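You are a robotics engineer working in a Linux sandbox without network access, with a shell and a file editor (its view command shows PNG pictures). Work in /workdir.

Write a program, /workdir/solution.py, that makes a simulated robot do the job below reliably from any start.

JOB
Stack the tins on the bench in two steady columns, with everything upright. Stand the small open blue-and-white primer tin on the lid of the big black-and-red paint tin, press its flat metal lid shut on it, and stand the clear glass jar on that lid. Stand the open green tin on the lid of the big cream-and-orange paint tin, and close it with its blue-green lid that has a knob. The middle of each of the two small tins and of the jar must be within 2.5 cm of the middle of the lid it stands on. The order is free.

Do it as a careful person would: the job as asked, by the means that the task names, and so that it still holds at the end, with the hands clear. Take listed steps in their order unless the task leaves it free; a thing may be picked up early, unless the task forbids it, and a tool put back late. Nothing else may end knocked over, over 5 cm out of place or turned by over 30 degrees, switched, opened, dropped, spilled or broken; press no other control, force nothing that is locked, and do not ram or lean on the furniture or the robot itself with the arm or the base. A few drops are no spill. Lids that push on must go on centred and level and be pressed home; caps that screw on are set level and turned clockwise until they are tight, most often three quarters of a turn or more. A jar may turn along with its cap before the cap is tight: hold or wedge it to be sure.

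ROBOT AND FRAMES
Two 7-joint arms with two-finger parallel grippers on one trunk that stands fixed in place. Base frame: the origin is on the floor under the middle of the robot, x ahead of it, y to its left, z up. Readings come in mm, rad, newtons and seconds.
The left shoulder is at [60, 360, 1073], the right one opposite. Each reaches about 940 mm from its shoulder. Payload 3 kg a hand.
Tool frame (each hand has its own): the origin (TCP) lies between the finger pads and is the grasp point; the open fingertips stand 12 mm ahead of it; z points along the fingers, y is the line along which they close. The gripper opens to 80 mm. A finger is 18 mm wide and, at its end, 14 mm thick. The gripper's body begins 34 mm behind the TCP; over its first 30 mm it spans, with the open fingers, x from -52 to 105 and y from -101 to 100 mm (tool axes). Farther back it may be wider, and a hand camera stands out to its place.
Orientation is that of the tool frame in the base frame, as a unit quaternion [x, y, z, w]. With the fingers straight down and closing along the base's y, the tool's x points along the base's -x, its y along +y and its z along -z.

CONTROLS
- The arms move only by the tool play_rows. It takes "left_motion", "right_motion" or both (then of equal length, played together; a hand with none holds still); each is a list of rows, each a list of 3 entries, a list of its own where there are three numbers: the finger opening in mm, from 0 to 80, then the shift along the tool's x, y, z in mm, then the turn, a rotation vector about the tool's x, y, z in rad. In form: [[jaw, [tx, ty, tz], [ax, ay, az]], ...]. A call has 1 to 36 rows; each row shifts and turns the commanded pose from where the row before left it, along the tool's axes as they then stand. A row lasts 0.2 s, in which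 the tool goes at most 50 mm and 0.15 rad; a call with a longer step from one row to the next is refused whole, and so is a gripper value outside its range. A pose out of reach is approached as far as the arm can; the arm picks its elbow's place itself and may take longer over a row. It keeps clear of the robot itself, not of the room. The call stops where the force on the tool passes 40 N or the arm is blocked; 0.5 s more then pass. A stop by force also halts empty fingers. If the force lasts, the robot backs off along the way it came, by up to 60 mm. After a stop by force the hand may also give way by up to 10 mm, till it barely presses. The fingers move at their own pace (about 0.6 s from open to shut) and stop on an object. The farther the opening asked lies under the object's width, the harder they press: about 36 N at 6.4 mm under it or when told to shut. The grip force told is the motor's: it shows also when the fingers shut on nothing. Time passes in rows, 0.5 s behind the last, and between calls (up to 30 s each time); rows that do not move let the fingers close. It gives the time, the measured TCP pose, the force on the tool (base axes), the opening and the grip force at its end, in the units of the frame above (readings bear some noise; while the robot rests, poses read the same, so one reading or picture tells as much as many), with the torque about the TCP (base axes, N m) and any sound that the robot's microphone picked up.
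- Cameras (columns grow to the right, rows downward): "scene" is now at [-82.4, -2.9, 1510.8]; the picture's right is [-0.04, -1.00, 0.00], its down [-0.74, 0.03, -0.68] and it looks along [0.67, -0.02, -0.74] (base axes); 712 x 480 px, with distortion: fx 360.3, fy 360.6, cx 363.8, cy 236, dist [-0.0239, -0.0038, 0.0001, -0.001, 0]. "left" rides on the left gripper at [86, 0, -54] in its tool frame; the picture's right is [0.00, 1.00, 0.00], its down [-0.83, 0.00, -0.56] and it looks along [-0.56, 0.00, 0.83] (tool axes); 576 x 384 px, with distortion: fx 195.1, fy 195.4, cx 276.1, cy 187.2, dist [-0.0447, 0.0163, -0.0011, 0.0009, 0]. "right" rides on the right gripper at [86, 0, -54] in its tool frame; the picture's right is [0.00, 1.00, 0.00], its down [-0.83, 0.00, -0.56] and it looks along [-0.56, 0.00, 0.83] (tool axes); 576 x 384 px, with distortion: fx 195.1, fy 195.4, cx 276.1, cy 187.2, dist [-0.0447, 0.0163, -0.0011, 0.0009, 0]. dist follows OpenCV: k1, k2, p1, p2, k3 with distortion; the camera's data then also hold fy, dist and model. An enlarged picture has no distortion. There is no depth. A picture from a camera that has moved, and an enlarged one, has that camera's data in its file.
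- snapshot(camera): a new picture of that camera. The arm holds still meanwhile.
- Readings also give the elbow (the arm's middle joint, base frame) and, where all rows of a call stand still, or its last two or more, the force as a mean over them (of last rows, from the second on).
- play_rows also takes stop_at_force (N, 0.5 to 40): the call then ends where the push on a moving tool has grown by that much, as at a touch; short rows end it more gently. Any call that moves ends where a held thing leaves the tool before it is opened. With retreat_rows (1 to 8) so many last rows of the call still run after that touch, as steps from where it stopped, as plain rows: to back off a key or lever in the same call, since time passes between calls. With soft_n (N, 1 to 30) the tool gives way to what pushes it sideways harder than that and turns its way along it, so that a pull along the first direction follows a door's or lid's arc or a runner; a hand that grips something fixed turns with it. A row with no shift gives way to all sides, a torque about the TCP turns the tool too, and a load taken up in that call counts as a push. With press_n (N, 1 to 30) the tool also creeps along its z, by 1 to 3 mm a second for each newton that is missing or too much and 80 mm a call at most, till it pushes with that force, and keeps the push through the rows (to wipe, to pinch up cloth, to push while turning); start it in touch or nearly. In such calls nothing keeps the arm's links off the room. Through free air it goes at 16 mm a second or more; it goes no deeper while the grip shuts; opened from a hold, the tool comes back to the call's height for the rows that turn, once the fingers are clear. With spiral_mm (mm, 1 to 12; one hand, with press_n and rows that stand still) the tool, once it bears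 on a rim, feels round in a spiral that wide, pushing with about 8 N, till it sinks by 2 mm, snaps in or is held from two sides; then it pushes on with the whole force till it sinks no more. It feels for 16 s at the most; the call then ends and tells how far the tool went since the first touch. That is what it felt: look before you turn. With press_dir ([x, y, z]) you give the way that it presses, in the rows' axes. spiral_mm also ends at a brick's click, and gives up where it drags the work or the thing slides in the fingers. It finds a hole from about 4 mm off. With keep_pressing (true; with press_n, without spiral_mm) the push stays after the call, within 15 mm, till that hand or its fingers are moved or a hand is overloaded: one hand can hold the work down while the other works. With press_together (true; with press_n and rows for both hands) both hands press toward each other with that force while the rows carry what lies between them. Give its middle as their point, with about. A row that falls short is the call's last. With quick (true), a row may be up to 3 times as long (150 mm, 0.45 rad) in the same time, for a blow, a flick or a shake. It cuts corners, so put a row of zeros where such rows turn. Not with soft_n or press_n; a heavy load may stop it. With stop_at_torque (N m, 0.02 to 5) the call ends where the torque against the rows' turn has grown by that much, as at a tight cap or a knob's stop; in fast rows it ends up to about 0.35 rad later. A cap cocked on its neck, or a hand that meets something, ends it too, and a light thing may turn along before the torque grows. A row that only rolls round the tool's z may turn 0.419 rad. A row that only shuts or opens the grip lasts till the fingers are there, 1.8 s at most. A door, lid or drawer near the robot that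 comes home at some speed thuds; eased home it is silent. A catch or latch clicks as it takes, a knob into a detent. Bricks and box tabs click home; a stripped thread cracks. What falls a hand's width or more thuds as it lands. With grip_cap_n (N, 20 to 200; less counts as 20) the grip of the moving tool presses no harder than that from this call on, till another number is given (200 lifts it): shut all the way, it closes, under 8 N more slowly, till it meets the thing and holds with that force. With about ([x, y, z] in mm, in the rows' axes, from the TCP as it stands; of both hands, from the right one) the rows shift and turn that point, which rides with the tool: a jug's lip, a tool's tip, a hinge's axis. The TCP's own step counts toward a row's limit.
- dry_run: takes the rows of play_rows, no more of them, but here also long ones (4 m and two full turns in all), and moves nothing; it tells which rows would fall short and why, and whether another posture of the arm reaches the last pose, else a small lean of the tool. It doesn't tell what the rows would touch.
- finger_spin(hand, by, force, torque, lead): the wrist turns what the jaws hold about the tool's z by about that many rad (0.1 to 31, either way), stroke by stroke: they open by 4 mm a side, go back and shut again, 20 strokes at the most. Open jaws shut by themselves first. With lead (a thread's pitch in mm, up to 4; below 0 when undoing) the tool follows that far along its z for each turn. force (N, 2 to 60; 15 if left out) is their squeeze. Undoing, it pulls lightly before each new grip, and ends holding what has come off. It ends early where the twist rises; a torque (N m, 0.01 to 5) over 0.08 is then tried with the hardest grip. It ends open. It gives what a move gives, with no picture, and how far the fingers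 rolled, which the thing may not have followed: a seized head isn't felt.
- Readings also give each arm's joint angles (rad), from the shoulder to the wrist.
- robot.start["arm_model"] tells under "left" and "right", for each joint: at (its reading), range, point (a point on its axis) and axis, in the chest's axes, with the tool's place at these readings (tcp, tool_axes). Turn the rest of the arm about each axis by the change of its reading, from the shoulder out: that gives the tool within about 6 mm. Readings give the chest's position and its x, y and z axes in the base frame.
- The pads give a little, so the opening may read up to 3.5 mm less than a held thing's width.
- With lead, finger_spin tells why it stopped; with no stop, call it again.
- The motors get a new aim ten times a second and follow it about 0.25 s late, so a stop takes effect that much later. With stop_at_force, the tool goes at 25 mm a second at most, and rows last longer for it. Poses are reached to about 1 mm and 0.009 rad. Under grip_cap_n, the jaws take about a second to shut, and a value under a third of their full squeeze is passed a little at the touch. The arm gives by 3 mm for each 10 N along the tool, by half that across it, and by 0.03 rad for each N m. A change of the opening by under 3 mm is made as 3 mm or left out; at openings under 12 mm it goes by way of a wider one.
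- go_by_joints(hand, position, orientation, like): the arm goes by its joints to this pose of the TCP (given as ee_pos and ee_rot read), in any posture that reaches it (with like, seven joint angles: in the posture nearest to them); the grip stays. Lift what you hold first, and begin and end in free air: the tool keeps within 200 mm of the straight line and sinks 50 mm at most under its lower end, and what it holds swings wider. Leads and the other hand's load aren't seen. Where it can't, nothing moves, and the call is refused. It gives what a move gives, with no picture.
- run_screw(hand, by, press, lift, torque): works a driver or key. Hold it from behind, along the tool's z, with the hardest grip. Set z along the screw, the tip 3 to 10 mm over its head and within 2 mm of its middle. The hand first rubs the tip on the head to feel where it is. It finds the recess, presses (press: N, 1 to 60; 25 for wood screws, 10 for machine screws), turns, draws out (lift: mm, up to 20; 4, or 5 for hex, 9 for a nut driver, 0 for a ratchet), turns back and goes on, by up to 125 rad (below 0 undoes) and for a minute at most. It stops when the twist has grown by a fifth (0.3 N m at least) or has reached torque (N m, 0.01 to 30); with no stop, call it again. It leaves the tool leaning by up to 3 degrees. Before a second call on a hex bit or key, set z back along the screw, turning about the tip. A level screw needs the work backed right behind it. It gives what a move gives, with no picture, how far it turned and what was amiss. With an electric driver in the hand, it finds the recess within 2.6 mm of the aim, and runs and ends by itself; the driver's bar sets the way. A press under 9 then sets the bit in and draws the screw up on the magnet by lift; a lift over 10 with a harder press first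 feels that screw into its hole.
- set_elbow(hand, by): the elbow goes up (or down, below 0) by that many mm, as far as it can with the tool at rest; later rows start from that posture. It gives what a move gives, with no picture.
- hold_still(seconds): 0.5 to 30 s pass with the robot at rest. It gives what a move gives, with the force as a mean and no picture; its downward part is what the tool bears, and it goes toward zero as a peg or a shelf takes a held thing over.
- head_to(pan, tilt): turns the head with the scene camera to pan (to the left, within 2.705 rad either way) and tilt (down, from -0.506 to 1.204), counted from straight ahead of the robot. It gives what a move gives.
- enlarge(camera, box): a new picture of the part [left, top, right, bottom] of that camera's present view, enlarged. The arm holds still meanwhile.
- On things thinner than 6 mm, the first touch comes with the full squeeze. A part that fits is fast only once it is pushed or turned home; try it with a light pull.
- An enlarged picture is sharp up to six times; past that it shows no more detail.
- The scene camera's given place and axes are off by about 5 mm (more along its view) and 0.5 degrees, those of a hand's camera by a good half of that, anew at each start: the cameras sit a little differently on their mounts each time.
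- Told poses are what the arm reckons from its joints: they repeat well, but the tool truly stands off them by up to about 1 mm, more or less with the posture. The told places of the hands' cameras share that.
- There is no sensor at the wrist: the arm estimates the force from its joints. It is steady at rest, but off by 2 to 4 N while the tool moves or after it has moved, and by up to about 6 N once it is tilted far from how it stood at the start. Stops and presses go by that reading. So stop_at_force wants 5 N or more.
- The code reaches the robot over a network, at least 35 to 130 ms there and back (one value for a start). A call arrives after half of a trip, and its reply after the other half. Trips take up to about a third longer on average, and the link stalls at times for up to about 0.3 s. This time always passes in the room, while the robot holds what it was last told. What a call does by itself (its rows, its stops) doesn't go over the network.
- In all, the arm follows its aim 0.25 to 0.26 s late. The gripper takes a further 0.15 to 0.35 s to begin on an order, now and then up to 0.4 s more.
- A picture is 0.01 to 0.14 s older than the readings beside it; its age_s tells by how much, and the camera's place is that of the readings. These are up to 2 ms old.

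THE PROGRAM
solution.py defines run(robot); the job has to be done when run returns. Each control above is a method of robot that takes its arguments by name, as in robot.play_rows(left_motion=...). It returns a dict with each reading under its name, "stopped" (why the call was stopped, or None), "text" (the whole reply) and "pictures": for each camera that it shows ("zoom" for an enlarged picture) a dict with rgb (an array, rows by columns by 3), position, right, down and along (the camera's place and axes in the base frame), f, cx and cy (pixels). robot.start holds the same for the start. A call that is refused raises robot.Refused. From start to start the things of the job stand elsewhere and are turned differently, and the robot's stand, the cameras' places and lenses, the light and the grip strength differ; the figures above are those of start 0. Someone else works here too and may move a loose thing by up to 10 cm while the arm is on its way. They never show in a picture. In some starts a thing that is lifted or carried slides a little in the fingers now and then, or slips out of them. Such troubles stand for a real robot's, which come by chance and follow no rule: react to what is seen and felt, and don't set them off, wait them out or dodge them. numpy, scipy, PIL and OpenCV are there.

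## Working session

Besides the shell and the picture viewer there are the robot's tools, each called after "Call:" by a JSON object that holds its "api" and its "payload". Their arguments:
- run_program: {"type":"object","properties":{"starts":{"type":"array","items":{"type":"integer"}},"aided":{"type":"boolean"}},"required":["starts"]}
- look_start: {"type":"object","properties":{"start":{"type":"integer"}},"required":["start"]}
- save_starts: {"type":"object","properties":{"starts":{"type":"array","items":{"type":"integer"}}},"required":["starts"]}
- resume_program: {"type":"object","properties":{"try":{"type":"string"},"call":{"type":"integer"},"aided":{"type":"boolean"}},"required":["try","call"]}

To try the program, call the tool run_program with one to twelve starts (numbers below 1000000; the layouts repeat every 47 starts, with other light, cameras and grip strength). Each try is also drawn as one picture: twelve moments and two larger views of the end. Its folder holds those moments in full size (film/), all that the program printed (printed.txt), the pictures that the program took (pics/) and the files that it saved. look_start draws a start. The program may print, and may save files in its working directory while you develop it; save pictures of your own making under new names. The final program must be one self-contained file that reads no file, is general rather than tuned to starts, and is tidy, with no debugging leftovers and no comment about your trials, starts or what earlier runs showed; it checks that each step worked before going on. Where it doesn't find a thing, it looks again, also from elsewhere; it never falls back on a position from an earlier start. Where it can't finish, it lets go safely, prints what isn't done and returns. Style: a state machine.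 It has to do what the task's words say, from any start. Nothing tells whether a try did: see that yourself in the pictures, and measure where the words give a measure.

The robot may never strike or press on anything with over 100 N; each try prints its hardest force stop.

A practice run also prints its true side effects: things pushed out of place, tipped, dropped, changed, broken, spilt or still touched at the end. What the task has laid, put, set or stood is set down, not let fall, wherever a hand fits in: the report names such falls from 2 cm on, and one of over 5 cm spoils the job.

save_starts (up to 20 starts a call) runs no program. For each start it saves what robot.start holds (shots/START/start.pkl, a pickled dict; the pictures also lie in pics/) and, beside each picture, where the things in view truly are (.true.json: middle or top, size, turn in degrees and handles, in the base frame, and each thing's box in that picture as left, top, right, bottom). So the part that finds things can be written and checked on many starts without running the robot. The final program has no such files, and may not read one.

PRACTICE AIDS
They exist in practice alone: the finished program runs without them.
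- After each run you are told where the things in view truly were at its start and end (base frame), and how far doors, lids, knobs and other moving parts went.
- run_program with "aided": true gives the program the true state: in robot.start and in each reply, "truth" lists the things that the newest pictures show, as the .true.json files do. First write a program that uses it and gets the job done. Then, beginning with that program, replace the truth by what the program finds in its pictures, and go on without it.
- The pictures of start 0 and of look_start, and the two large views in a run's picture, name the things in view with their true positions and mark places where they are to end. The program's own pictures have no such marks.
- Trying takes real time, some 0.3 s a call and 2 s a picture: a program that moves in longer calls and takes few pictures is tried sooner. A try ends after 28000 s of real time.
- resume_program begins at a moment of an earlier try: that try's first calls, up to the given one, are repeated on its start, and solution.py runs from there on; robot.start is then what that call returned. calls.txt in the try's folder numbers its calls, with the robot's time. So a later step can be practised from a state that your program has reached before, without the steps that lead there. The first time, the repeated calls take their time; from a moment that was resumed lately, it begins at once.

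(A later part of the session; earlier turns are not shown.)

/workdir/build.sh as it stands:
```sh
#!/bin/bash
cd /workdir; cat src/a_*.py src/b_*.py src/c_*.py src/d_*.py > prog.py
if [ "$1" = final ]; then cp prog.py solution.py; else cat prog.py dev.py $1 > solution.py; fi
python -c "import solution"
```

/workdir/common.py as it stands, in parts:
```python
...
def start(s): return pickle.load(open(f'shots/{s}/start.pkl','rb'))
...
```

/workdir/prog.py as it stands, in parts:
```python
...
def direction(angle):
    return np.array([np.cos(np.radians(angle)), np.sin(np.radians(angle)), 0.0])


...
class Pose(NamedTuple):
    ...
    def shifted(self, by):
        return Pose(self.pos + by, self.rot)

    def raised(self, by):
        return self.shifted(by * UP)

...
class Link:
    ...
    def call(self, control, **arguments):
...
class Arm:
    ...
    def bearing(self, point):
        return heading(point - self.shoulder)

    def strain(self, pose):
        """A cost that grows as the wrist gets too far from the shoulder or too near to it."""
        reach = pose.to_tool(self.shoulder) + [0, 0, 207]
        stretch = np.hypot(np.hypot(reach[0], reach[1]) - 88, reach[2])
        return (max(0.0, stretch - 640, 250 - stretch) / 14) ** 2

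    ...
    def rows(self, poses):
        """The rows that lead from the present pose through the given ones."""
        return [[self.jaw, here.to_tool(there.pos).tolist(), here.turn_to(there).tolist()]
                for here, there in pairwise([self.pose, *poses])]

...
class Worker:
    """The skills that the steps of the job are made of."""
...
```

Call:
{"api": "run_program", "payload": {"starts": [132,133,134,135,136,137,138,139]}}

```text
start 132: the program ran to its end; ended at 419 s after 255 calls; force stops 0; side effects: none; picture: runs/035_start132/film.png
truly, at the start (base frame, mm): primer tin middle [717.0, 432.0, 820.0], turned 179.0 degrees; lid middle [760.0, 100.0, 921.0], turned -90.0 degrees; lid middle [600.0, 400.0, 764.0], turned -90.0 degrees; brush jar middle [573.0, -127.0, 817.0], turned 18.0 degrees; spacer tin middle [692.0, -251.0, 829.0], turned -103.0 degrees; lid middle [780.0, -76.0, 921.0], turned 88.0 degrees; lid middle [620.0, -400.0, 784.0], turned -90.0 degrees; dial middle [580.0, 160.0, 810.0], turned to 0.0 degrees (shut 0.0, open 355.0)
truly, at the end (base frame, mm): primer tin middle [764.0, 100.0, 981.0], turned 169.0 degrees; lid middle [760.0, 100.0, 921.0], turned -90.0 degrees; lid middle [763.0, 101.0, 1041.0], turned -118.0 degrees; brush jar middle [779.0, 104.0, 1098.0], turned 60.0 degrees; spacer tin middle [781.0, -78.0, 990.0], turned -111.0 degrees; lid middle [780.0, -76.0, 921.0], turned 88.0 degrees; lid middle [780.0, -78.0, 1065.0], turned -66.0 degrees
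truly, parts that move: dial turns from 0 (shut) to 355 (open) degrees: 0 at the start, 0 to 0 on the way, 0 at the end; fixings drawer slides from 0 (shut) to 330 (open) mm: 0 at the start, 0 to 0 on the way, 0 at the end; safety drawer slides from 0 (shut) to 330 (open) mm: 0 at the start, 0 to 0 on the way, 0 at the end; tiling drawer slides from 0 (shut) to 330 (open) mm: 0 at the start, 0 to 0 on the way, 0 at the end
STAND_PRIMER: the primer tin left the fingers

start 133: the program ran to its end; ended at 393 s after 228 calls; force stops 0; side effects: none; picture: runs/035_start133/film.png
truly, at the start (base frame, mm): primer tin middle [732.0, 469.0, 820.0], turned -18.0 degrees; lid middle [742.0, 254.0, 921.0], turned 172.0 degrees; lid middle [600.0, 400.0, 764.0], turned -90.0 degrees; brush jar middle [557.0, 39.0, 817.0], turned -163.0 degrees; spacer tin middle [628.0, -260.0, 829.0], turned 12.0 degrees; lid middle [780.0, -100.0, 921.0], turned -90.0 degrees; lid middle [620.0, -400.0, 784.0], turned -90.0 degrees
truly, at the end (base frame, mm): primer tin middle [740.0, 256.0, 981.0], turned -39.0 degrees; lid middle [742.0, 254.0, 921.0], turned 172.0 degrees; lid middle [739.0, 256.0, 1042.0], turned -107.0 degrees; brush jar middle [739.0, 257.0, 1098.0], turned -137.0 degrees; spacer tin middle [783.0, -97.0, 990.0], turned 40.0 degrees; lid middle [780.0, -100.0, 921.0], turned -90.0 degrees; lid middle [783.0, -97.0, 1066.0], turned -66.0 degrees
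truly, parts that move: dial turns from 0 (shut) to 355 (open) degrees: 0 at the start, 0 to 0 on the way, 0 at the end; fixings drawer slides from 0 (shut) to 330 (open) mm: 0 at the start, 0 to 0 on the way, 0 at the end; safety drawer slides from 0 (shut) to 330 (open) mm: 0 at the start, 0 to 0 on the way, 0 at the end; tiling drawer slides from 0 (shut) to 330 (open) mm: 0 at the start, 0 to 0 on the way, 0 at the end

start 134: the program ran to its end; ended at 439 s after 268 calls; force stops 0; side effects: none; picture: runs/035_start134/film.png
truly, at the start (base frame, mm): primer tin middle [787.0, 380.0, 820.0], turned 136.0 degrees; lid middle [760.0, 100.0, 921.0], turned -90.0 degrees; lid middle [600.0, 400.0, 764.0], turned -90.0 degrees; brush jar middle [590.0, -14.0, 817.0], turned 74.0 degrees; spacer tin middle [601.0, -236.0, 829.0], turned -132.0 degrees; lid middle [780.0, -100.0, 921.0], turned -90.0 degrees; lid middle [620.0, -400.0, 784.0], turned -90.0 degrees
truly, at the end (base frame, mm): primer tin middle [762.0, 100.0, 981.0], turned 135.0 degrees; lid middle [760.0, 100.0, 921.0], turned -90.0 degrees; lid middle [761.0, 101.0, 1041.0], turned -117.0 degrees; brush jar middle [763.0, 100.0, 1098.0], turned 61.0 degrees; spacer tin middle [780.0, -97.0, 990.0], turned -106.0 degrees; lid middle [780.0, -100.0, 921.0], turned -90.0 degrees; lid middle [780.0, -97.0, 1065.0], turned -72.0 degrees
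truly, parts that move: dial turns from 0 (shut) to 355 (open) degrees: 0 at the start, 0 to 0 on the way, 0 at the end; fixings drawer slides from 0 (shut) to 330 (open) mm: 0 at the start, 0 to 0 on the way, 0 at the end; safety drawer slides from 0 (shut) to 330 (open) mm: 0 at the start, 0 to 0 on the way, 0 at the end
CAP_GREEN: the lid with the knob left the fingers
CAP_GREEN: the lid with the knob left the fingers

start 135: the program ran to its end; ended at 395 s after 244 calls; force stops 0; side effects: none; picture: runs/035_start135/film.png
truly, at the start (base frame, mm): primer tin middle [759.0, 425.0, 820.0], turned -173.0 degrees; lid middle [730.0, 151.0, 921.0], turned -16.0 degrees; lid middle [600.0, 450.0, 764.0], turned -90.0 degrees; brush jar middle [625.0, -12.0, 817.0], turned -75.0 degrees; spacer tin middle [633.0, -203.0, 829.0], turned 94.0 degrees; lid middle [780.0, -50.0, 921.0], turned -90.0 degrees; lid middle [620.0, -350.0, 784.0], turned -90.0 degrees; dial middle [580.0, 210.0, 810.0], turned to 0.0 degrees (shut 0.0, open 355.0); emulsion tin middle [780.0, -50.0, 840.0], turned -90.0 degrees; setting timer middle [580.0, 210.0, 779.0], turned -90.0 degrees; masonry paint tin middle [730.0, 151.0, 840.0], turned -16.0 degrees
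truly, at the end (base frame, mm): primer tin middle [731.0, 150.0, 981.0], turned 168.0 degrees; lid middle [730.0, 151.0, 921.0], turned -16.0 degrees; lid middle [730.0, 151.0, 1041.0], turned -121.0 degrees; brush jar middle [733.0, 149.0, 1098.0], turned -82.0 degrees; spacer tin middle [782.0, -49.0, 990.0], turned 80.0 degrees; lid middle [780.0, -50.0, 921.0], turned -90.0 degrees; lid middle [782.0, -49.0, 1066.0], turned -65.0 degrees
truly, parts that move: dial turns from 0 (shut) to 355 (open) degrees: 0 at the start, 0 to 0 on the way, 0 at the end; fixings drawer slides from 0 (shut) to 330 (open) mm: 0 at the start, 0 to 0 on the way, 0 at the end; safety drawer slides from 0 (shut) to 330 (open) mm: 0 at the start, 0 to 0 on the way, 0 at the end
CAP_GREEN: the lid with the knob left the fingers

start 136: the program ran to its end; ended at 405 s after 243 calls; force stops 0; side effects: none; picture: runs/035_start136/film.png
truly, at the start (base frame, mm): primer tin middle [802.0, 359.0, 820.0], turned 66.0 degrees; lid middle [810.0, 150.0, 921.0], turned -90.0 degrees; lid middle [650.0, 450.0, 764.0], turned -90.0 degrees; brush jar middle [643.0, 61.0, 817.0], turned 103.0 degrees; spacer tin middle [711.0, -216.0, 829.0], turned 16.0 degrees; lid middle [830.0, -50.0, 921.0], turned -90.0 degrees; lid middle [670.0, -350.0, 784.0], turned -90.0 degrees; emulsion tin middle [830.0, -50.0, 840.0], turned -90.0 degrees
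truly, at the end (base frame, mm): primer tin middle [810.0, 154.0, 981.0], turned 68.0 degrees; lid middle [810.0, 150.0, 921.0], turned -90.0 degrees; lid middle [809.0, 154.0, 1042.0], turned -127.0 degrees; brush jar middle [813.0, 151.0, 1098.0], turned 86.0 degrees; spacer tin middle [831.0, -47.0, 990.0], turned -5.0 degrees; lid middle [830.0, -50.0, 921.0], turned -90.0 degrees; lid middle [831.0, -47.0, 1066.0], turned -69.0 degrees
truly, parts that move: dial turns from 0 (shut) to 355 (open) degrees: 0 at the start, 0 to 0 on the way, 0 at the end; fixings drawer slides from 0 (shut) to 330 (open) mm: 0 at the start, 0 to 0 on the way, 0 at the end; safety drawer slides from 0 (shut) to 330 (open) mm: 0 at the start, 0 to 0 on the way, 0 at the end

start 137: the program ran to its end; ended at 394 s after 295 calls; force stops 0; side effects: none; picture: runs/035_start137/film.png
truly, at the start (base frame, mm): primer tin middle [527.0, 407.0, 820.0], turned 70.0 degrees; lid middle [560.0, 100.0, 921.0], turned -90.0 degrees; lid middle [400.0, 400.0, 764.0], turned -90.0 degrees; brush jar middle [418.0, 54.0, 817.0], turned -30.0 degrees; spacer tin middle [375.0, -248.0, 829.0], turned 132.0 degrees; lid middle [580.0, -100.0, 921.0], turned -90.0 degrees; lid middle [420.0, -400.0, 784.0], turned -90.0 degrees; emulsion tin middle [580.0, -100.0, 840.0], turned -90.0 degrees; masonry paint tin middle [560.0, 100.0, 840.0], turned -90.0 degrees; tan rag middle [663.0, -313.0, 765.0], its own corners [[688.0, -222.0, 769.0], [609.0, -344.0, 763.0], [690.0, -402.0, 767.0], [610.0, -282.0, 763.0]], 62% lying open; dial middle [380.0, 160.0, 810.0], turned to 0.0 degrees (shut 0.0, open 355.0)
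truly, at the end (base frame, mm): primer tin middle [560.0, 101.0, 981.0], turned 36.0 degrees; lid middle [560.0, 100.0, 921.0], turned -90.0 degrees; lid middle [560.0, 101.0, 1041.0], turned -120.0 degrees; brush jar middle [562.0, 102.0, 1098.0], turned -31.0 degrees; spacer tin middle [580.0, -102.0, 990.0], turned 150.0 degrees; lid middle [580.0, -100.0, 921.0], turned -90.0 degrees; lid middle [581.0, -102.0, 1065.0], turned -57.0 degrees; masonry paint tin middle [560.0, 100.0, 840.0], turned -90.0 degrees; dial middle [380.0, 160.0, 810.0], turned to 0.0 degrees (shut 0.0, open 355.0); emulsion tin middle [580.0, -100.0, 840.0], turned -90.0 degrees; setting timer middle [380.0, 160.0, 779.0], turned -90.0 degrees; filling spatula middle [746.0, 118.0, 788.0], turned 113.0 degrees
truly, parts that move: dial turns from 0 (shut) to 355 (open) degrees: 0 at the start, 0 to 0 on the way, 0 at the end; fixings drawer slides from 0 (shut) to 330 (open) mm: 0 at the start, 0 to 0 on the way, 0 at the end; safety drawer slides from 0 (shut) to 330 (open) mm: 0 at the start, 0 to 0 on the way, 0 at the end; tiling drawer slides from 0 (shut) to 330 (open) mm: 0 at the start, 0 to 0 on the way, 0 at the end
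STAND_JAR: no hand can look at [ 561.  101. 1154.]
RECOVER: the right arm can't get to [ 363. -535. 1253.]
RECOVER: the right arm can't get to [ 363. -535. 1253.]
RECOVER: the right arm can't get to [ 363. -535. 1253.]
RECOVER: the right arm can't get to [ 363. -535. 1253.]
RECOVER: the right arm can't get to [ 363. -535. 1253.]
RECOVER: the right arm can't get to [ 363. -535. 1253.]
RECOVER: the right arm can't get to [ 363. -535. 1253.]
RECOVER: the right arm can't get to [ 363. -535. 1253.]
RECOVER: the right arm can't get to [ 363. -535. 1253.]
RECOVER: the right arm can't get to [ 363. -535. 1253.]
RECOVER: the right arm can't get to [ 363. -535. 1253.]
RECOVER: the right arm can't get to [ 363. -535. 1253.]
RECOVER: the right arm can't get to [ 363. -535. 1253.]
RECOVER: the right arm can't get to [ 363. -535. 1253.]
RECOVER: the right arm can't get to [ 363. -535. 1253.]
RECOVER: the right arm can't get to [ 363. -535. 1253.]
RECOVER: the right arm can't get to [ 363. -535. 1253.]
RECOVER: the right arm can't get to [ 363. -535. 1253.]
FINISH: the right arm can't get to [ 363. -535. 1253.]

start 138: the program ran to its end; ended at 391 s after 228 calls; force stops 0; side effects: none; picture: runs/035_start138/film.png
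truly, at the start (base frame, mm): primer tin middle [635.0, 499.0, 820.0], turned -114.0 degrees; lid middle [721.0, 138.0, 921.0], turned -176.0 degrees; lid middle [600.0, 350.0, 764.0], turned -90.0 degrees; brush jar middle [615.0, -132.0, 817.0], turned 23.0 degrees; spacer tin middle [607.0, -277.0, 829.0], turned 8.0 degrees; lid middle [780.0, -150.0, 921.0], turned -90.0 degrees; lid middle [620.0, -450.0, 784.0], turned -90.0 degrees; dial middle [580.0, 110.0, 810.0], turned to 0.0 degrees (shut 0.0, open 355.0); masonry paint tin middle [721.0, 138.0, 840.0], turned -176.0 degrees
truly, at the end (base frame, mm): primer tin middle [724.0, 137.0, 981.0], turned -142.0 degrees; lid middle [721.0, 138.0, 921.0], turned -176.0 degrees; lid middle [723.0, 137.0, 1041.0], turned -112.0 degrees; brush jar middle [722.0, 137.0, 1098.0], turned 23.0 degrees; spacer tin middle [781.0, -146.0, 990.0], turned -6.0 degrees; lid middle [780.0, -150.0, 921.0], turned -90.0 degrees; lid middle [781.0, -146.0, 1066.0], turned -59.0 degrees
truly, parts that move: dial turns from 0 (shut) to 355 (open) degrees: 0 at the start, 0 to 0 on the way, 0 at the end; fixings drawer slides from 0 (shut) to 330 (open) mm: 0 at the start, 0 to 0 on the way, 0 at the end; safety drawer slides from 0 (shut) to 330 (open) mm: 0 at the start, 0 to 0 on the way, 0 at the end; tiling drawer slides from 0 (shut) to 330 (open) mm: 0 at the start, 0 to 0 on the way, 0 at the end

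start 139: the program ran to its end; ended at 336 s after 229 calls; force stops 0; side effects: none; picture: runs/035_start139/film.png
truly, at the start (base frame, mm): primer tin middle [798.0, 383.0, 820.0], turned 62.0 degrees; lid middle [776.0, 141.0, 921.0], turned 78.0 degrees; lid middle [650.0, 400.0, 764.0], turned -90.0 degrees; brush jar middle [625.0, -74.0, 817.0], turned 98.0 degrees; spacer tin middle [668.0, -253.0, 829.0], turned -136.0 degrees; lid middle [828.0, -73.0, 921.0], turned -5.0 degrees; lid middle [670.0, -400.0, 784.0], turned -90.0 degrees; dial middle [630.0, 160.0, 810.0], turned to 0.0 degrees (shut 0.0, open 355.0); setting timer middle [630.0, 160.0, 779.0], turned -90.0 degrees; masonry paint tin middle [776.0, 141.0, 840.0], turned 78.0 degrees
truly, at the end (base frame, mm): primer tin middle [782.0, 145.0, 981.0], turned 60.0 degrees; lid middle [776.0, 141.0, 921.0], turned 78.0 degrees; lid middle [780.0, 145.0, 1041.0], turned -123.0 degrees; brush jar middle [780.0, 146.0, 1098.0], turned 95.0 degrees; spacer tin middle [673.0, -318.0, 841.0], turned -136.0 degrees; lid middle [828.0, -73.0, 921.0], turned -5.0 degrees; lid middle [670.0, -400.0, 784.0], turned -90.0 degrees
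truly, parts that move: dial turns from 0 (shut) to 355 (open) degrees: 0 at the start, 0 to 0 on the way, 0 at the end; fixings drawer slides from 0 (shut) to 330 (open) mm: 0 at the start, 0 to 0 on the way, 0 at the end; safety drawer slides from 0 (shut) to 330 (open) mm: 0 at the start, 0 to 0 on the way, 0 at the end
STAND_GREEN: the green tin left the fingers
Not done: the green tin isn't in place on the cream-and-orange paint tin.
Not done: the lid with the knob isn't in place on the green tin.
```

Call:
{"api": "run_program", "payload": {"starts": [140,141,142,143,144,145,146,171]}}

```text
start 140: the program ran to its end; ended at 372 s after 222 calls; force stops 0; side effects: none; picture: runs/036_start140/film.png
truly, at the start (base frame, mm): primer tin middle [782.0, 420.0, 820.0], turned 139.0 degrees; lid middle [759.0, 217.0, 921.0], turned 173.0 degrees; lid middle [650.0, 450.0, 764.0], turned -90.0 degrees; brush jar middle [621.0, 34.0, 817.0], turned 130.0 degrees; spacer tin middle [629.0, -222.0, 829.0], turned 173.0 degrees; lid middle [782.0, -20.0, 921.0], turned -95.0 degrees; lid middle [670.0, -350.0, 784.0], turned -90.0 degrees; dial middle [630.0, 210.0, 810.0], turned to 0.0 degrees (shut 0.0, open 355.0); setting timer middle [630.0, 210.0, 779.0], turned -90.0 degrees; masonry paint tin middle [759.0, 217.0, 840.0], turned 173.0 degrees
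truly, at the end (base frame, mm): primer tin middle [760.0, 218.0, 981.0], turned 123.0 degrees; lid middle [759.0, 217.0, 921.0], turned 173.0 degrees; lid middle [759.0, 220.0, 1042.0], turned -123.0 degrees; brush jar middle [762.0, 219.0, 1098.0], turned 143.0 degrees; spacer tin middle [783.0, -18.0, 990.0], turned -155.0 degrees; lid middle [782.0, -20.0, 921.0], turned -95.0 degrees; lid middle [783.0, -18.0, 1065.0], turned -65.0 degrees
truly, parts that move: dial turns from 0 (shut) to 355 (open) degrees: 0 at the start, 0 to 0 on the way, 0 at the end; fixings drawer slides from 0 (shut) to 330 (open) mm: 0 at the start, 0 to 0 on the way, 0 at the end; safety drawer slides from 0 (shut) to 330 (open) mm: 0 at the start, 0 to 0 on the way, 0 at the end

start 141: the program ran to its end; ended at 396 s after 240 calls; force stops 0; side effects: none; picture: runs/036_start141/film.png
truly, at the start (base frame, mm): primer tin middle [801.0, 228.0, 820.0], turned 87.0 degrees; lid middle [810.0, 50.0, 921.0], turned -90.0 degrees; lid middle [650.0, 350.0, 764.0], turned -90.0 degrees; brush jar middle [618.0, -151.0, 817.0], turned -96.0 degrees; spacer tin middle [643.0, -308.0, 829.0], turned 33.0 degrees; lid middle [812.0, -176.0, 921.0], turned -2.0 degrees; lid middle [670.0, -450.0, 784.0], turned -90.0 degrees; dial middle [630.0, 110.0, 810.0], turned to 0.0 degrees (shut 0.0, open 355.0)
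truly, at the end (base frame, mm): primer tin middle [809.0, 53.0, 981.0], turned 92.0 degrees; lid middle [810.0, 50.0, 921.0], turned -90.0 degrees; lid middle [807.0, 53.0, 1041.0], turned -125.0 degrees; brush jar middle [808.0, 56.0, 1098.0], turned -58.0 degrees; spacer tin middle [814.0, -178.0, 990.0], turned 21.0 degrees; lid middle [812.0, -176.0, 921.0], turned -2.0 degrees; lid middle [814.0, -178.0, 1065.0], turned -68.0 degrees
truly, parts that move: dial turns from 0 (shut) to 355 (open) degrees: 0 at the start, 0 to 0 on the way, 0 at the end; fixings drawer slides from 0 (shut) to 330 (open) mm: 0 at the start, 0 to 0 on the way, 0 at the end; safety drawer slides from 0 (shut) to 330 (open) mm: 0 at the start, 0 to 0 on the way, 0 at the end

start 142: the program ran to its end; ended at 370 s after 223 calls; force stops 0; side effects: none; picture: runs/036_start142/film.png
truly, at the start (base frame, mm): primer tin middle [719.0, 519.0, 820.0], turned -180.0 degrees; lid middle [787.0, 116.0, 921.0], turned -97.0 degrees; lid middle [650.0, 400.0, 764.0], turned -90.0 degrees; brush jar middle [619.0, 33.0, 817.0], turned 152.0 degrees; spacer tin middle [652.0, -230.0, 829.0], turned -30.0 degrees; lid middle [830.0, -83.0, 921.0], turned 176.0 degrees; lid middle [670.0, -400.0, 784.0], turned -90.0 degrees
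truly, at the end (base frame, mm): primer tin middle [787.0, 116.0, 981.0], turned 167.0 degrees; lid middle [787.0, 116.0, 921.0], turned -97.0 degrees; lid middle [785.0, 116.0, 1041.0], turned -126.0 degrees; brush jar middle [784.0, 114.0, 1098.0], turned 142.0 degrees; spacer tin middle [833.0, -81.0, 990.0], turned 0.0 degrees; lid middle [830.0, -83.0, 921.0], turned 176.0 degrees; lid middle [833.0, -81.0, 1066.0], turned -67.0 degrees
truly, parts that move: dial turns from 0 (shut) to 355 (open) degrees: 0 at the start, 0 to 0 on the way, 0 at the end; fixings drawer slides from 0 (shut) to 330 (open) mm: 0 at the start, 0 to 0 on the way, 0 at the end; safety drawer slides from 0 (shut) to 330 (open) mm: 0 at the start, 0 to 0 on the way, 0 at the end; tiling drawer slides from 0 (shut) to 330 (open) mm: 0 at the start, 0 to 0 on the way, 0 at the end

start 143: the program ran to its end; ended at 370 s after 223 calls; force stops 0; side effects: none; picture: runs/036_start143/film.png
truly, at the start (base frame, mm): primer tin middle [743.0, 279.0, 820.0], turned -82.0 degrees; lid middle [810.0, 100.0, 921.0], turned -90.0 degrees; lid middle [650.0, 400.0, 764.0], turned -90.0 degrees; brush jar middle [653.0, -4.0, 817.0], turned -53.0 degrees; spacer tin middle [625.0, -179.0, 829.0], turned 56.0 degrees; lid middle [831.0, -133.0, 921.0], turned 3.0 degrees; lid middle [670.0, -400.0, 784.0], turned -90.0 degrees; dial middle [630.0, 160.0, 810.0], turned to 0.0 degrees (shut 0.0, open 355.0); setting timer middle [630.0, 160.0, 779.0], turned -90.0 degrees
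truly, at the end (base frame, mm): primer tin middle [813.0, 100.0, 981.0], turned -72.0 degrees; lid middle [810.0, 100.0, 921.0], turned -90.0 degrees; lid middle [813.0, 102.0, 1042.0], turned -126.0 degrees; brush jar middle [816.0, 101.0, 1098.0], turned -69.0 degrees; spacer tin middle [831.0, -135.0, 990.0], turned 34.0 degrees; lid middle [831.0, -133.0, 921.0], turned 3.0 degrees; lid middle [831.0, -135.0, 1066.0], turned -70.0 degrees
truly, parts that move: dial turns from 0 (shut) to 355 (open) degrees: 0 at the start, 0 to 0 on the way, 0 at the end; fixings drawer slides from 0 (shut) to 330 (open) mm: 0 at the start, 0 to 0 on the way, 0 at the end; safety drawer slides from 0 (shut) to 330 (open) mm: 0 at the start, 0 to 0 on the way, 0 at the end

start 144: the program ran to its end; ended at 400 s after 229 calls; force stops 0; side effects: none; picture: runs/036_start144/film.png
truly, at the start (base frame, mm): primer tin middle [703.0, 325.0, 820.0], turned -178.0 degrees; lid middle [689.0, 41.0, 921.0], turned -86.0 degrees; lid middle [550.0, 350.0, 764.0], turned -90.0 degrees; brush jar middle [509.0, -192.0, 817.0], turned -134.0 degrees; spacer tin middle [630.0, -300.0, 829.0], turned -90.0 degrees; lid middle [730.0, -150.0, 921.0], turned -90.0 degrees; lid middle [570.0, -450.0, 784.0], turned -90.0 degrees; dial middle [530.0, 110.0, 810.0], turned to 0.0 degrees (shut 0.0, open 355.0); masonry paint tin middle [689.0, 41.0, 840.0], turned -86.0 degrees; setting timer middle [530.0, 110.0, 779.0], turned -90.0 degrees; emulsion tin middle [730.0, -150.0, 840.0], turned -90.0 degrees
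truly, at the end (base frame, mm): primer tin middle [689.0, 39.0, 981.0], turned 157.0 degrees; lid middle [689.0, 41.0, 921.0], turned -86.0 degrees; lid middle [688.0, 39.0, 1041.0], turned -116.0 degrees; brush jar middle [688.0, 38.0, 1098.0], turned -106.0 degrees; spacer tin middle [734.0, -148.0, 990.0], turned -82.0 degrees; lid middle [730.0, -150.0, 921.0], turned -90.0 degrees; lid middle [734.0, -148.0, 1065.0], turned -62.0 degrees
truly, parts that move: dial turns from 0 (shut) to 355 (open) degrees: 0 at the start, 0 to 0 on the way, 0 at the end; fixings drawer slides from 0 (shut) to 330 (open) mm: 0 at the start, 0 to 0 on the way, 0 at the end; safety drawer slides from 0 (shut) to 330 (open) mm: 0 at the start, 0 to 0 on the way, 0 at the end

start 145: the program ran to its end; ended at 385 s after 230 calls; force stops 0; side effects: none; picture: runs/036_start145/film.png
truly, at the start (base frame, mm): primer tin middle [604.0, 206.0, 820.0], turned 21.0 degrees; lid middle [593.0, 42.0, 921.0], turned -84.0 degrees; lid middle [450.0, 350.0, 764.0], turned -90.0 degrees; brush jar middle [457.0, -227.0, 817.0], turned 109.0 degrees; spacer tin middle [600.0, -309.0, 829.0], turned -95.0 degrees; lid middle [630.0, -150.0, 921.0], turned -90.0 degrees; lid middle [470.0, -450.0, 784.0], turned -90.0 degrees; emulsion tin middle [630.0, -150.0, 840.0], turned -90.0 degrees; tan rag middle [713.0, -363.0, 765.0], its own corners [[738.0, -272.0, 769.0], [659.0, -394.0, 763.0], [740.0, -452.0, 767.0], [660.0, -332.0, 763.0]], 62% lying open; masonry paint tin middle [593.0, 42.0, 840.0], turned -84.0 degrees
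truly, at the end (base frame, mm): primer tin middle [595.0, 41.0, 981.0], turned 8.0 degrees; lid middle [593.0, 42.0, 921.0], turned -84.0 degrees; lid middle [595.0, 41.0, 1041.0], turned -121.0 degrees; brush jar middle [596.0, 41.0, 1098.0], turned 132.0 degrees; spacer tin middle [630.0, -148.0, 990.0], turned -80.0 degrees; lid middle [630.0, -150.0, 921.0], turned -90.0 degrees; lid middle [631.0, -147.0, 1065.0], turned -57.0 degrees
truly, parts that move: dial turns from 0 (shut) to 355 (open) degrees: 0 at the start, 0 to 0 on the way, 0 at the end; fixings drawer slides from 0 (shut) to 330 (open) mm: 0 at the start, 0 to 0 on the way, 0 at the end; safety drawer slides from 0 (shut) to 330 (open) mm: 0 at the start, 0 to 0 on the way, 0 at the end; tiling drawer slides from 0 (shut) to 330 (open) mm: 0 at the start, 0 to 0 on the way, 0 at the end

start 146: the program ran to its end; ended at 412 s after 266 calls; force stops 0; side effects: none; picture: runs/036_start146/film.png
truly, at the start (base frame, mm): primer tin middle [776.0, 435.0, 820.0], turned -88.0 degrees; lid middle [810.0, 100.0, 921.0], turned -90.0 degrees; lid middle [650.0, 400.0, 764.0], turned -90.0 degrees; brush jar middle [662.0, -14.0, 817.0], turned 75.0 degrees; spacer tin middle [620.0, -252.0, 829.0], turned 178.0 degrees; lid middle [833.0, -89.0, 921.0], turned 162.0 degrees; lid middle [670.0, -400.0, 784.0], turned -90.0 degrees; dial middle [630.0, 160.0, 810.0], turned to 0.0 degrees (shut 0.0, open 355.0)
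truly, at the end (base frame, mm): primer tin middle [812.0, 99.0, 981.0], turned -103.0 degrees; lid middle [810.0, 100.0, 921.0], turned -90.0 degrees; lid middle [812.0, 100.0, 1042.0], turned -126.0 degrees; brush jar middle [813.0, 99.0, 1098.0], turned 60.0 degrees; spacer tin middle [835.0, -82.0, 990.0], turned 159.0 degrees; lid middle [833.0, -89.0, 921.0], turned 162.0 degrees; lid middle [835.0, -82.0, 1065.0], turned -66.0 degrees
truly, parts that move: dial turns from 0 (shut) to 355 (open) degrees: 0 at the start, 0 to 0 on the way, 0 at the end; fixings drawer slides from 0 (shut) to 330 (open) mm: 0 at the start, 0 to 0 on the way, 0 at the end; safety drawer slides from 0 (shut) to 330 (open) mm: 0 at the start, 0 to 0 on the way, 0 at the end; tiling drawer slides from 0 (shut) to 330 (open) mm: 0 at the start, 0 to 0 on the way, 0 at the end
STAND_PRIMER: the primer tin left the fingers

start 171: the program ran to its end; ended at 348 s after 228 calls; force stops 0; side effects: none; picture: runs/036_start171/film.png
truly, at the start (base frame, mm): primer tin middle [858.0, -88.0, 820.0], turned 163.0 degrees; lid middle [608.0, -467.0, 921.0], turned -135.0 degrees; lid middle [707.0, -141.0, 764.0], turned -135.0 degrees; brush jar middle [423.0, -420.0, 817.0], turned -4.0 degrees; spacer tin middle [272.0, -561.0, 829.0], turned 152.0 degrees; lid middle [481.0, -622.0, 921.0], turned -135.0 degrees; lid middle [156.0, -721.0, 784.0], turned -135.0 degrees; dial middle [523.0, -297.0, 810.0], turned to 0.0 degrees (shut 0.0, open 355.0); emulsion tin middle [481.0, -622.0, 840.0], turned -135.0 degrees; masonry paint tin middle [608.0, -467.0, 840.0], turned -135.0 degrees; setting timer middle [523.0, -297.0, 779.0], turned -135.0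 degrees
truly, at the end (base frame, mm): primer tin middle [614.0, -470.0, 981.0], turned 150.0 degrees; lid middle [608.0, -467.0, 921.0], turned -135.0 degrees; lid middle [614.0, -468.0, 1041.0], turned -162.0 degrees; brush jar middle [617.0, -469.0, 1098.0], turned 1.0 degrees; spacer tin middle [483.0, -624.0, 990.0], turned 124.0 degrees; lid middle [481.0, -622.0, 921.0], turned -135.0 degrees; lid middle [483.0, -625.0, 1065.0], turned -92.0 degrees
truly, parts that move: dial turns from 0 (shut) to 355 (open) degrees: 0 at the start, 0 to 0 on the way, 0 at the end; safety drawer slides from 0 (shut) to 330 (open) mm: 0 at the start, 0 to 0 on the way, 0 at the end; fixings drawer slides from 0 (shut) to 330 (open) mm: 0 at the start, 0 to 0 on the way, 0 at the end; tiling drawer slides from 0 (shut) to 330 (open) mm: 0 at the start, 0 to 0 on the way, 0 at the end
```

```bash
cd /workdir
tail -n 75 runs/035_start137/calls.txt | head -20 | tr '\n' ';'; echo; ls runs/035_start139/pics | grep png | tr '\n' ' ' | cut -c1-1500; grep -n . runs/035_start139/calls.txt | sed -n '130,165p' | cut -d: -f2 | tr '\n' ';'
```

```text
221 360.8 s play_rows;222 364.1 s play_rows;223 364.2 s snapshot;224 367.8 s play_rows;225 370.7 s play_rows;226 372.2 s play_rows;227 374.9 s play_rows;228 375.0 s dry_run;229 375.1 s dry_run;230 375.2 s dry_run;231 375.3 s dry_run;232 375.4 s dry_run;233 375.5 s dry_run;234 375.5 s dry_run;235 375.6 s dry_run;236 375.7 s dry_run;237 375.8 s dry_run;238 375.9 s dry_run;239 376.0 s dry_run;240 376.8 s go_by_joints;
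000_left.png 000_right.png 000_scene.png 001_zoom.png 002_zoom.png 003_zoom.png 004_zoom.png 005_zoom.png 007_zoom.png 008_zoom.png 009_zoom.png 010_zoom.png 016_left.png 020_left.png 023_left.png 027_left.png 033_right.png 036_right.png 040_right.png 043_right.png 052_zoom.png 055_left.png 056_zoom.png 059_left.png 062_left.png 071_left.png 081_zoom.png 085_zoom.png 086_left.png 094_zoom.png 101_zoom.png 118_left.png 134_zoom.png 149_zoom.png 152_right.png 153_zoom.png 156_right.png 159_right.png 169_scene.png 170_zoom.png 171_zoom.png 172_zoom.png 173_zoom.png 174_zoom.png 175_zoom.png 176_zoom.png 177_zoom.png 178_zoom.png 179_zoom.png 180_zoom.png 181_zoom.png 182_zoom.png 183_zoom.png 184_zoom.png 187_zoom.png 193_left.png 194_zoom.png 195_zoom.png 196_zoom.png 202_right.png 203_zoom.png 204_zoom.png 205_zoom.png 210_left.png 211_zoom.png 212_zoom.png 213_zoom.png 219_right.png 220_zoom.png 221_zoom.png 222_zoom.png 227_left.png 228_zoom.png 229_zoom.png 230_zoom.png 234_zoom.png 238_left.png 239_zoom.png 241_left.png 244_left.png 252_left.png 261_zoom.png 
130 219.6 s play_rows;131 221.1 s play_rows;132 221.2 s snapshot;133 221.4 s dry_run;134 223.3 s play_rows;135 224.9 s play_rows;136 225.7 s go_by_joints;137 227.2 s play_rows;138 227.3 s dry_run;139 231.7 s play_rows;140 233.2 s go_by_joints;141 233.2 s snapshot;142 233.4 s enlarge;143 233.6 s enlarge;144 233.7 s enlarge;145 233.9 s enlarge;146 234.1 s enlarge;147 234.3 s enlarge;148 234.5 s enlarge;149 234.7 s enlarge;150 234.9 s enlarge;151 235.1 s enlarge;152 235.3 s enlarge;153 235.4 s enlarge;154 235.7 s enlarge;155 235.8 s enlarge;156 236.0 s enlarge;157 236.2 s dry_run;158 241.6 s play_rows;159 241.6 s enlarge;160 241.8 s dry_run;161 247.2 s play_rows;162 247.2 s dry_run;163 252.6 s play_rows;164 252.6 s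 snapshot;165 252.8 s enlarge;
```

View /workdir/runs/035_start137/film.png

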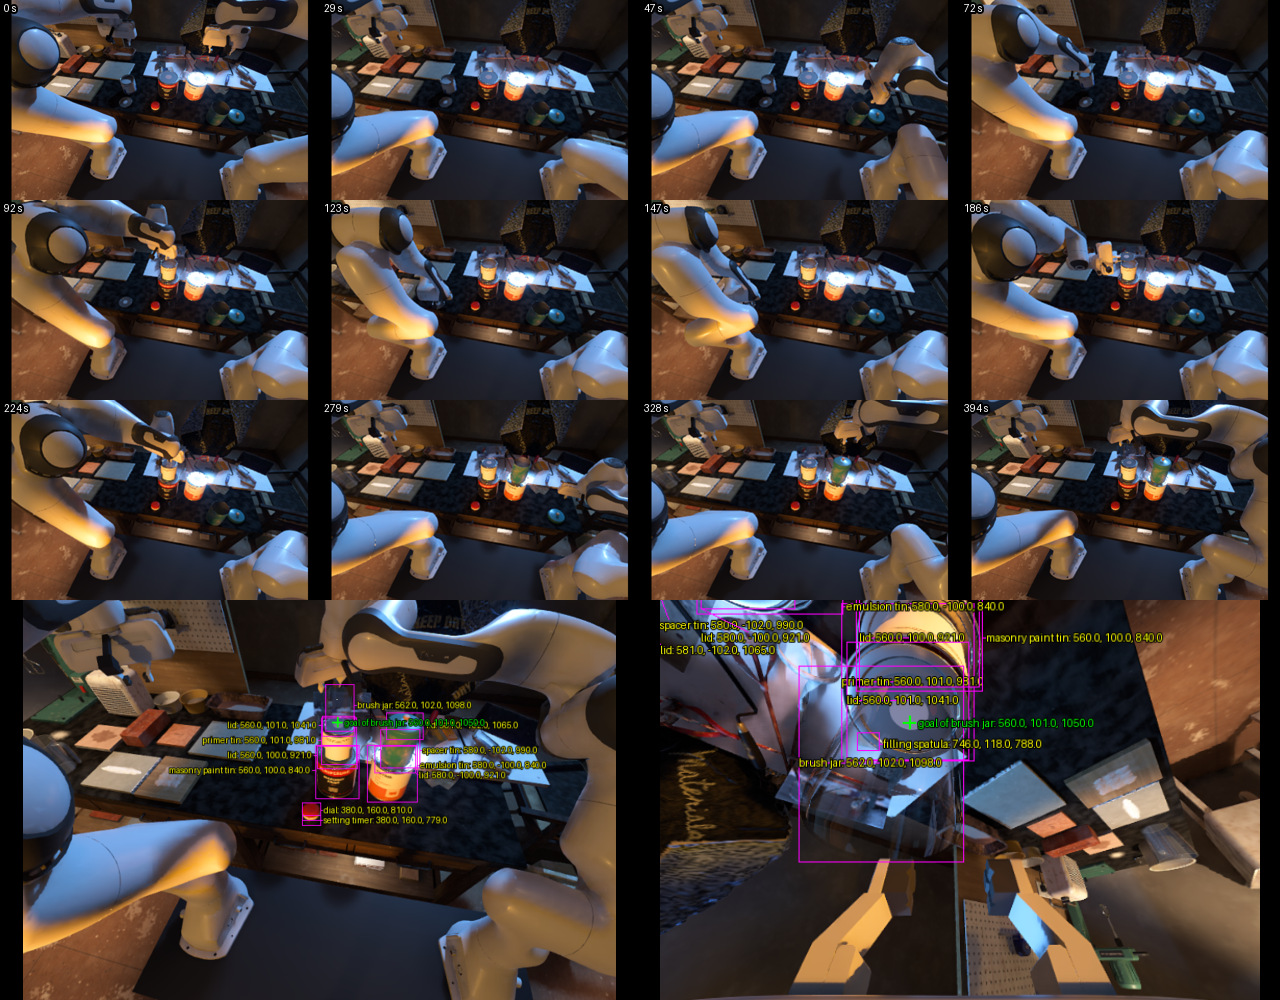

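```bash
cd /workdir && cat > x_try.py <<'EOF'

def run(robot):
    w = Worker(robot); arm = w.arms['right']; arm.jaw = 32.0
    p = arm.pose; print(p.pos, p.rot[:, 2], w.link.readings['right_joint angles'], arm.strain(p), robot.start['arm_model']['right']['range'])
    for tag, g in (('up5', [p.raised(5)]), ('up10', [p.raised(10)]), ('up20', [p.raised(20)]), ('up60', [p.raised(60)]), ('rest', [arm.rest]), ('back', [p.raised(20).shifted(-20 * direction(arm.bearing(p.pos)))])):
        print(tag, w.link.call('dry_run', right_motion=arm.rows(g))['text'][:260])
EOF
./build.sh x_try.py; python - <<'EOF'
import cv2,numpy as np
d='runs/035_start139/pics/'
ims=[cv2.resize((np.sqrt(cv2.imread(d+f)/255.)*255).astype('u1'),(576,384)) for f in ('159_right.png','202_right.png','203_zoom.png','170_zoom.png')]
cv2.imwrite('v/a.png',np.vstack([np.hstack(ims[:2]),np.hstack(ims[2:])]))
EOF
```

```text
(no output)
```

Call:
{"api": "resume_program", "payload": {"try": "035_start137", "call": 227}}

```text
start 137: the program ran to its end; ended at 375 s after 6 calls; force stops 0; side effects: none; picture: runs/037_start137/film.png
truly, at the start (base frame, mm): primer tin middle [527.0, 407.0, 820.0], turned 70.0 degrees; lid middle [560.0, 100.0, 921.0], turned -90.0 degrees; lid middle [400.0, 400.0, 764.0], turned -90.0 degrees; brush jar middle [418.0, 54.0, 817.0], turned -30.0 degrees; spacer tin middle [375.0, -248.0, 829.0], turned 132.0 degrees; lid middle [580.0, -100.0, 921.0], turned -90.0 degrees; lid middle [420.0, -400.0, 784.0], turned -90.0 degrees; emulsion tin middle [580.0, -100.0, 840.0], turned -90.0 degrees; masonry paint tin middle [560.0, 100.0, 840.0], turned -90.0 degrees; tan rag middle [663.0, -313.0, 765.0], its own corners [[688.0, -222.0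, 769.0], [609.0, -344.0, 763.0], [690.0, -402.0, 767.0], [610.0, -282.0, 763.0]], 62% lying open; dial middle [380.0, 160.0, 810.0], turned to 0.0 degrees (shut 0.0, open 355.0)
truly, at the end (base frame, mm): primer tin middle [560.0, 101.0, 981.0], turned 36.0 degrees; lid middle [560.0, 100.0, 921.0], turned -90.0 degrees; lid middle [560.0, 101.0, 1041.0], turned -120.0 degrees; brush jar middle [562.0, 102.0, 1098.0], turned -31.0 degrees; spacer tin middle [580.0, -102.0, 990.0], turned 150.0 degrees; lid middle [580.0, -100.0, 921.0], turned -90.0 degrees; lid middle [581.0, -102.0, 1065.0], turned -57.0 degrees; masonry paint tin middle [560.0, 100.0, 840.0], turned -90.0 degrees; dial middle [380.0, 160.0, 810.0], turned to 0.0 degrees (shut 0.0, open 355.0); emulsion tin middle [580.0, -100.0, 840.0], turned -90.0 degrees; setting timer middle [380.0, 160.0, 779.0], turned -90.0 degrees; filling spatula middle [746.0, 118.0, 788.0], turned 113.0 degrees
truly, parts that move: dial turns from 0 (shut) to 355 (open) degrees: 0 at the start, 0 to 0 on the way, 0 at the end; fixings drawer slides from 0 (shut) to 330 (open) mm: 0 at the start, 0 to 0 on the way, 0 at the end; safety drawer slides from 0 (shut) to 330 (open) mm: 0 at the start, 0 to 0 on the way, 0 at the end; tiling drawer slides from 0 (shut) to 330 (open) mm: 0 at the start, 0 to 0 on the way, 0 at the end
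[ 539.3  126.1 1181.4] [ 0.2  0.2 -1. ] [2.861, -0.813, -1.562, 1.539, -0.969, 1.347, 0.546] 0.0 [[-2.86234, 2.86234], [-1.72788, 1.72788], [-2.86234, 2.86234], [0.10472, 3.03687], [-2.86234, 2.86234], [-0.57596, 3.12414], [-3.64774, 2.07694]]
up5 right hand would fall short: row 1 (row 1: joint 1 at its end (1 is at the shoulder); short by 4.0 mm and 0.0 rad; another posture of the arm reaches the last pose)
up10 right hand would fall short: row 1 (row 1: joint 1 at its end (1 is at the shoulder); short by 9.0 mm and 0.0 rad; another posture of the arm reaches the last pose)
up20 right hand would fall short: row 1 (row 1: joint 1 at its end (1 is at the shoulder); short by 19.0 mm and 0.0 rad; another posture of the arm reaches the last pose)
up60 right hand would fall short: row 1 (row 1: joint 1 at its end (1 is at the shoulder); short by 59.0 mm and 0.0 rad; another posture of the arm reaches the last pose)
rest every row is in reach
back every row is in reach
```

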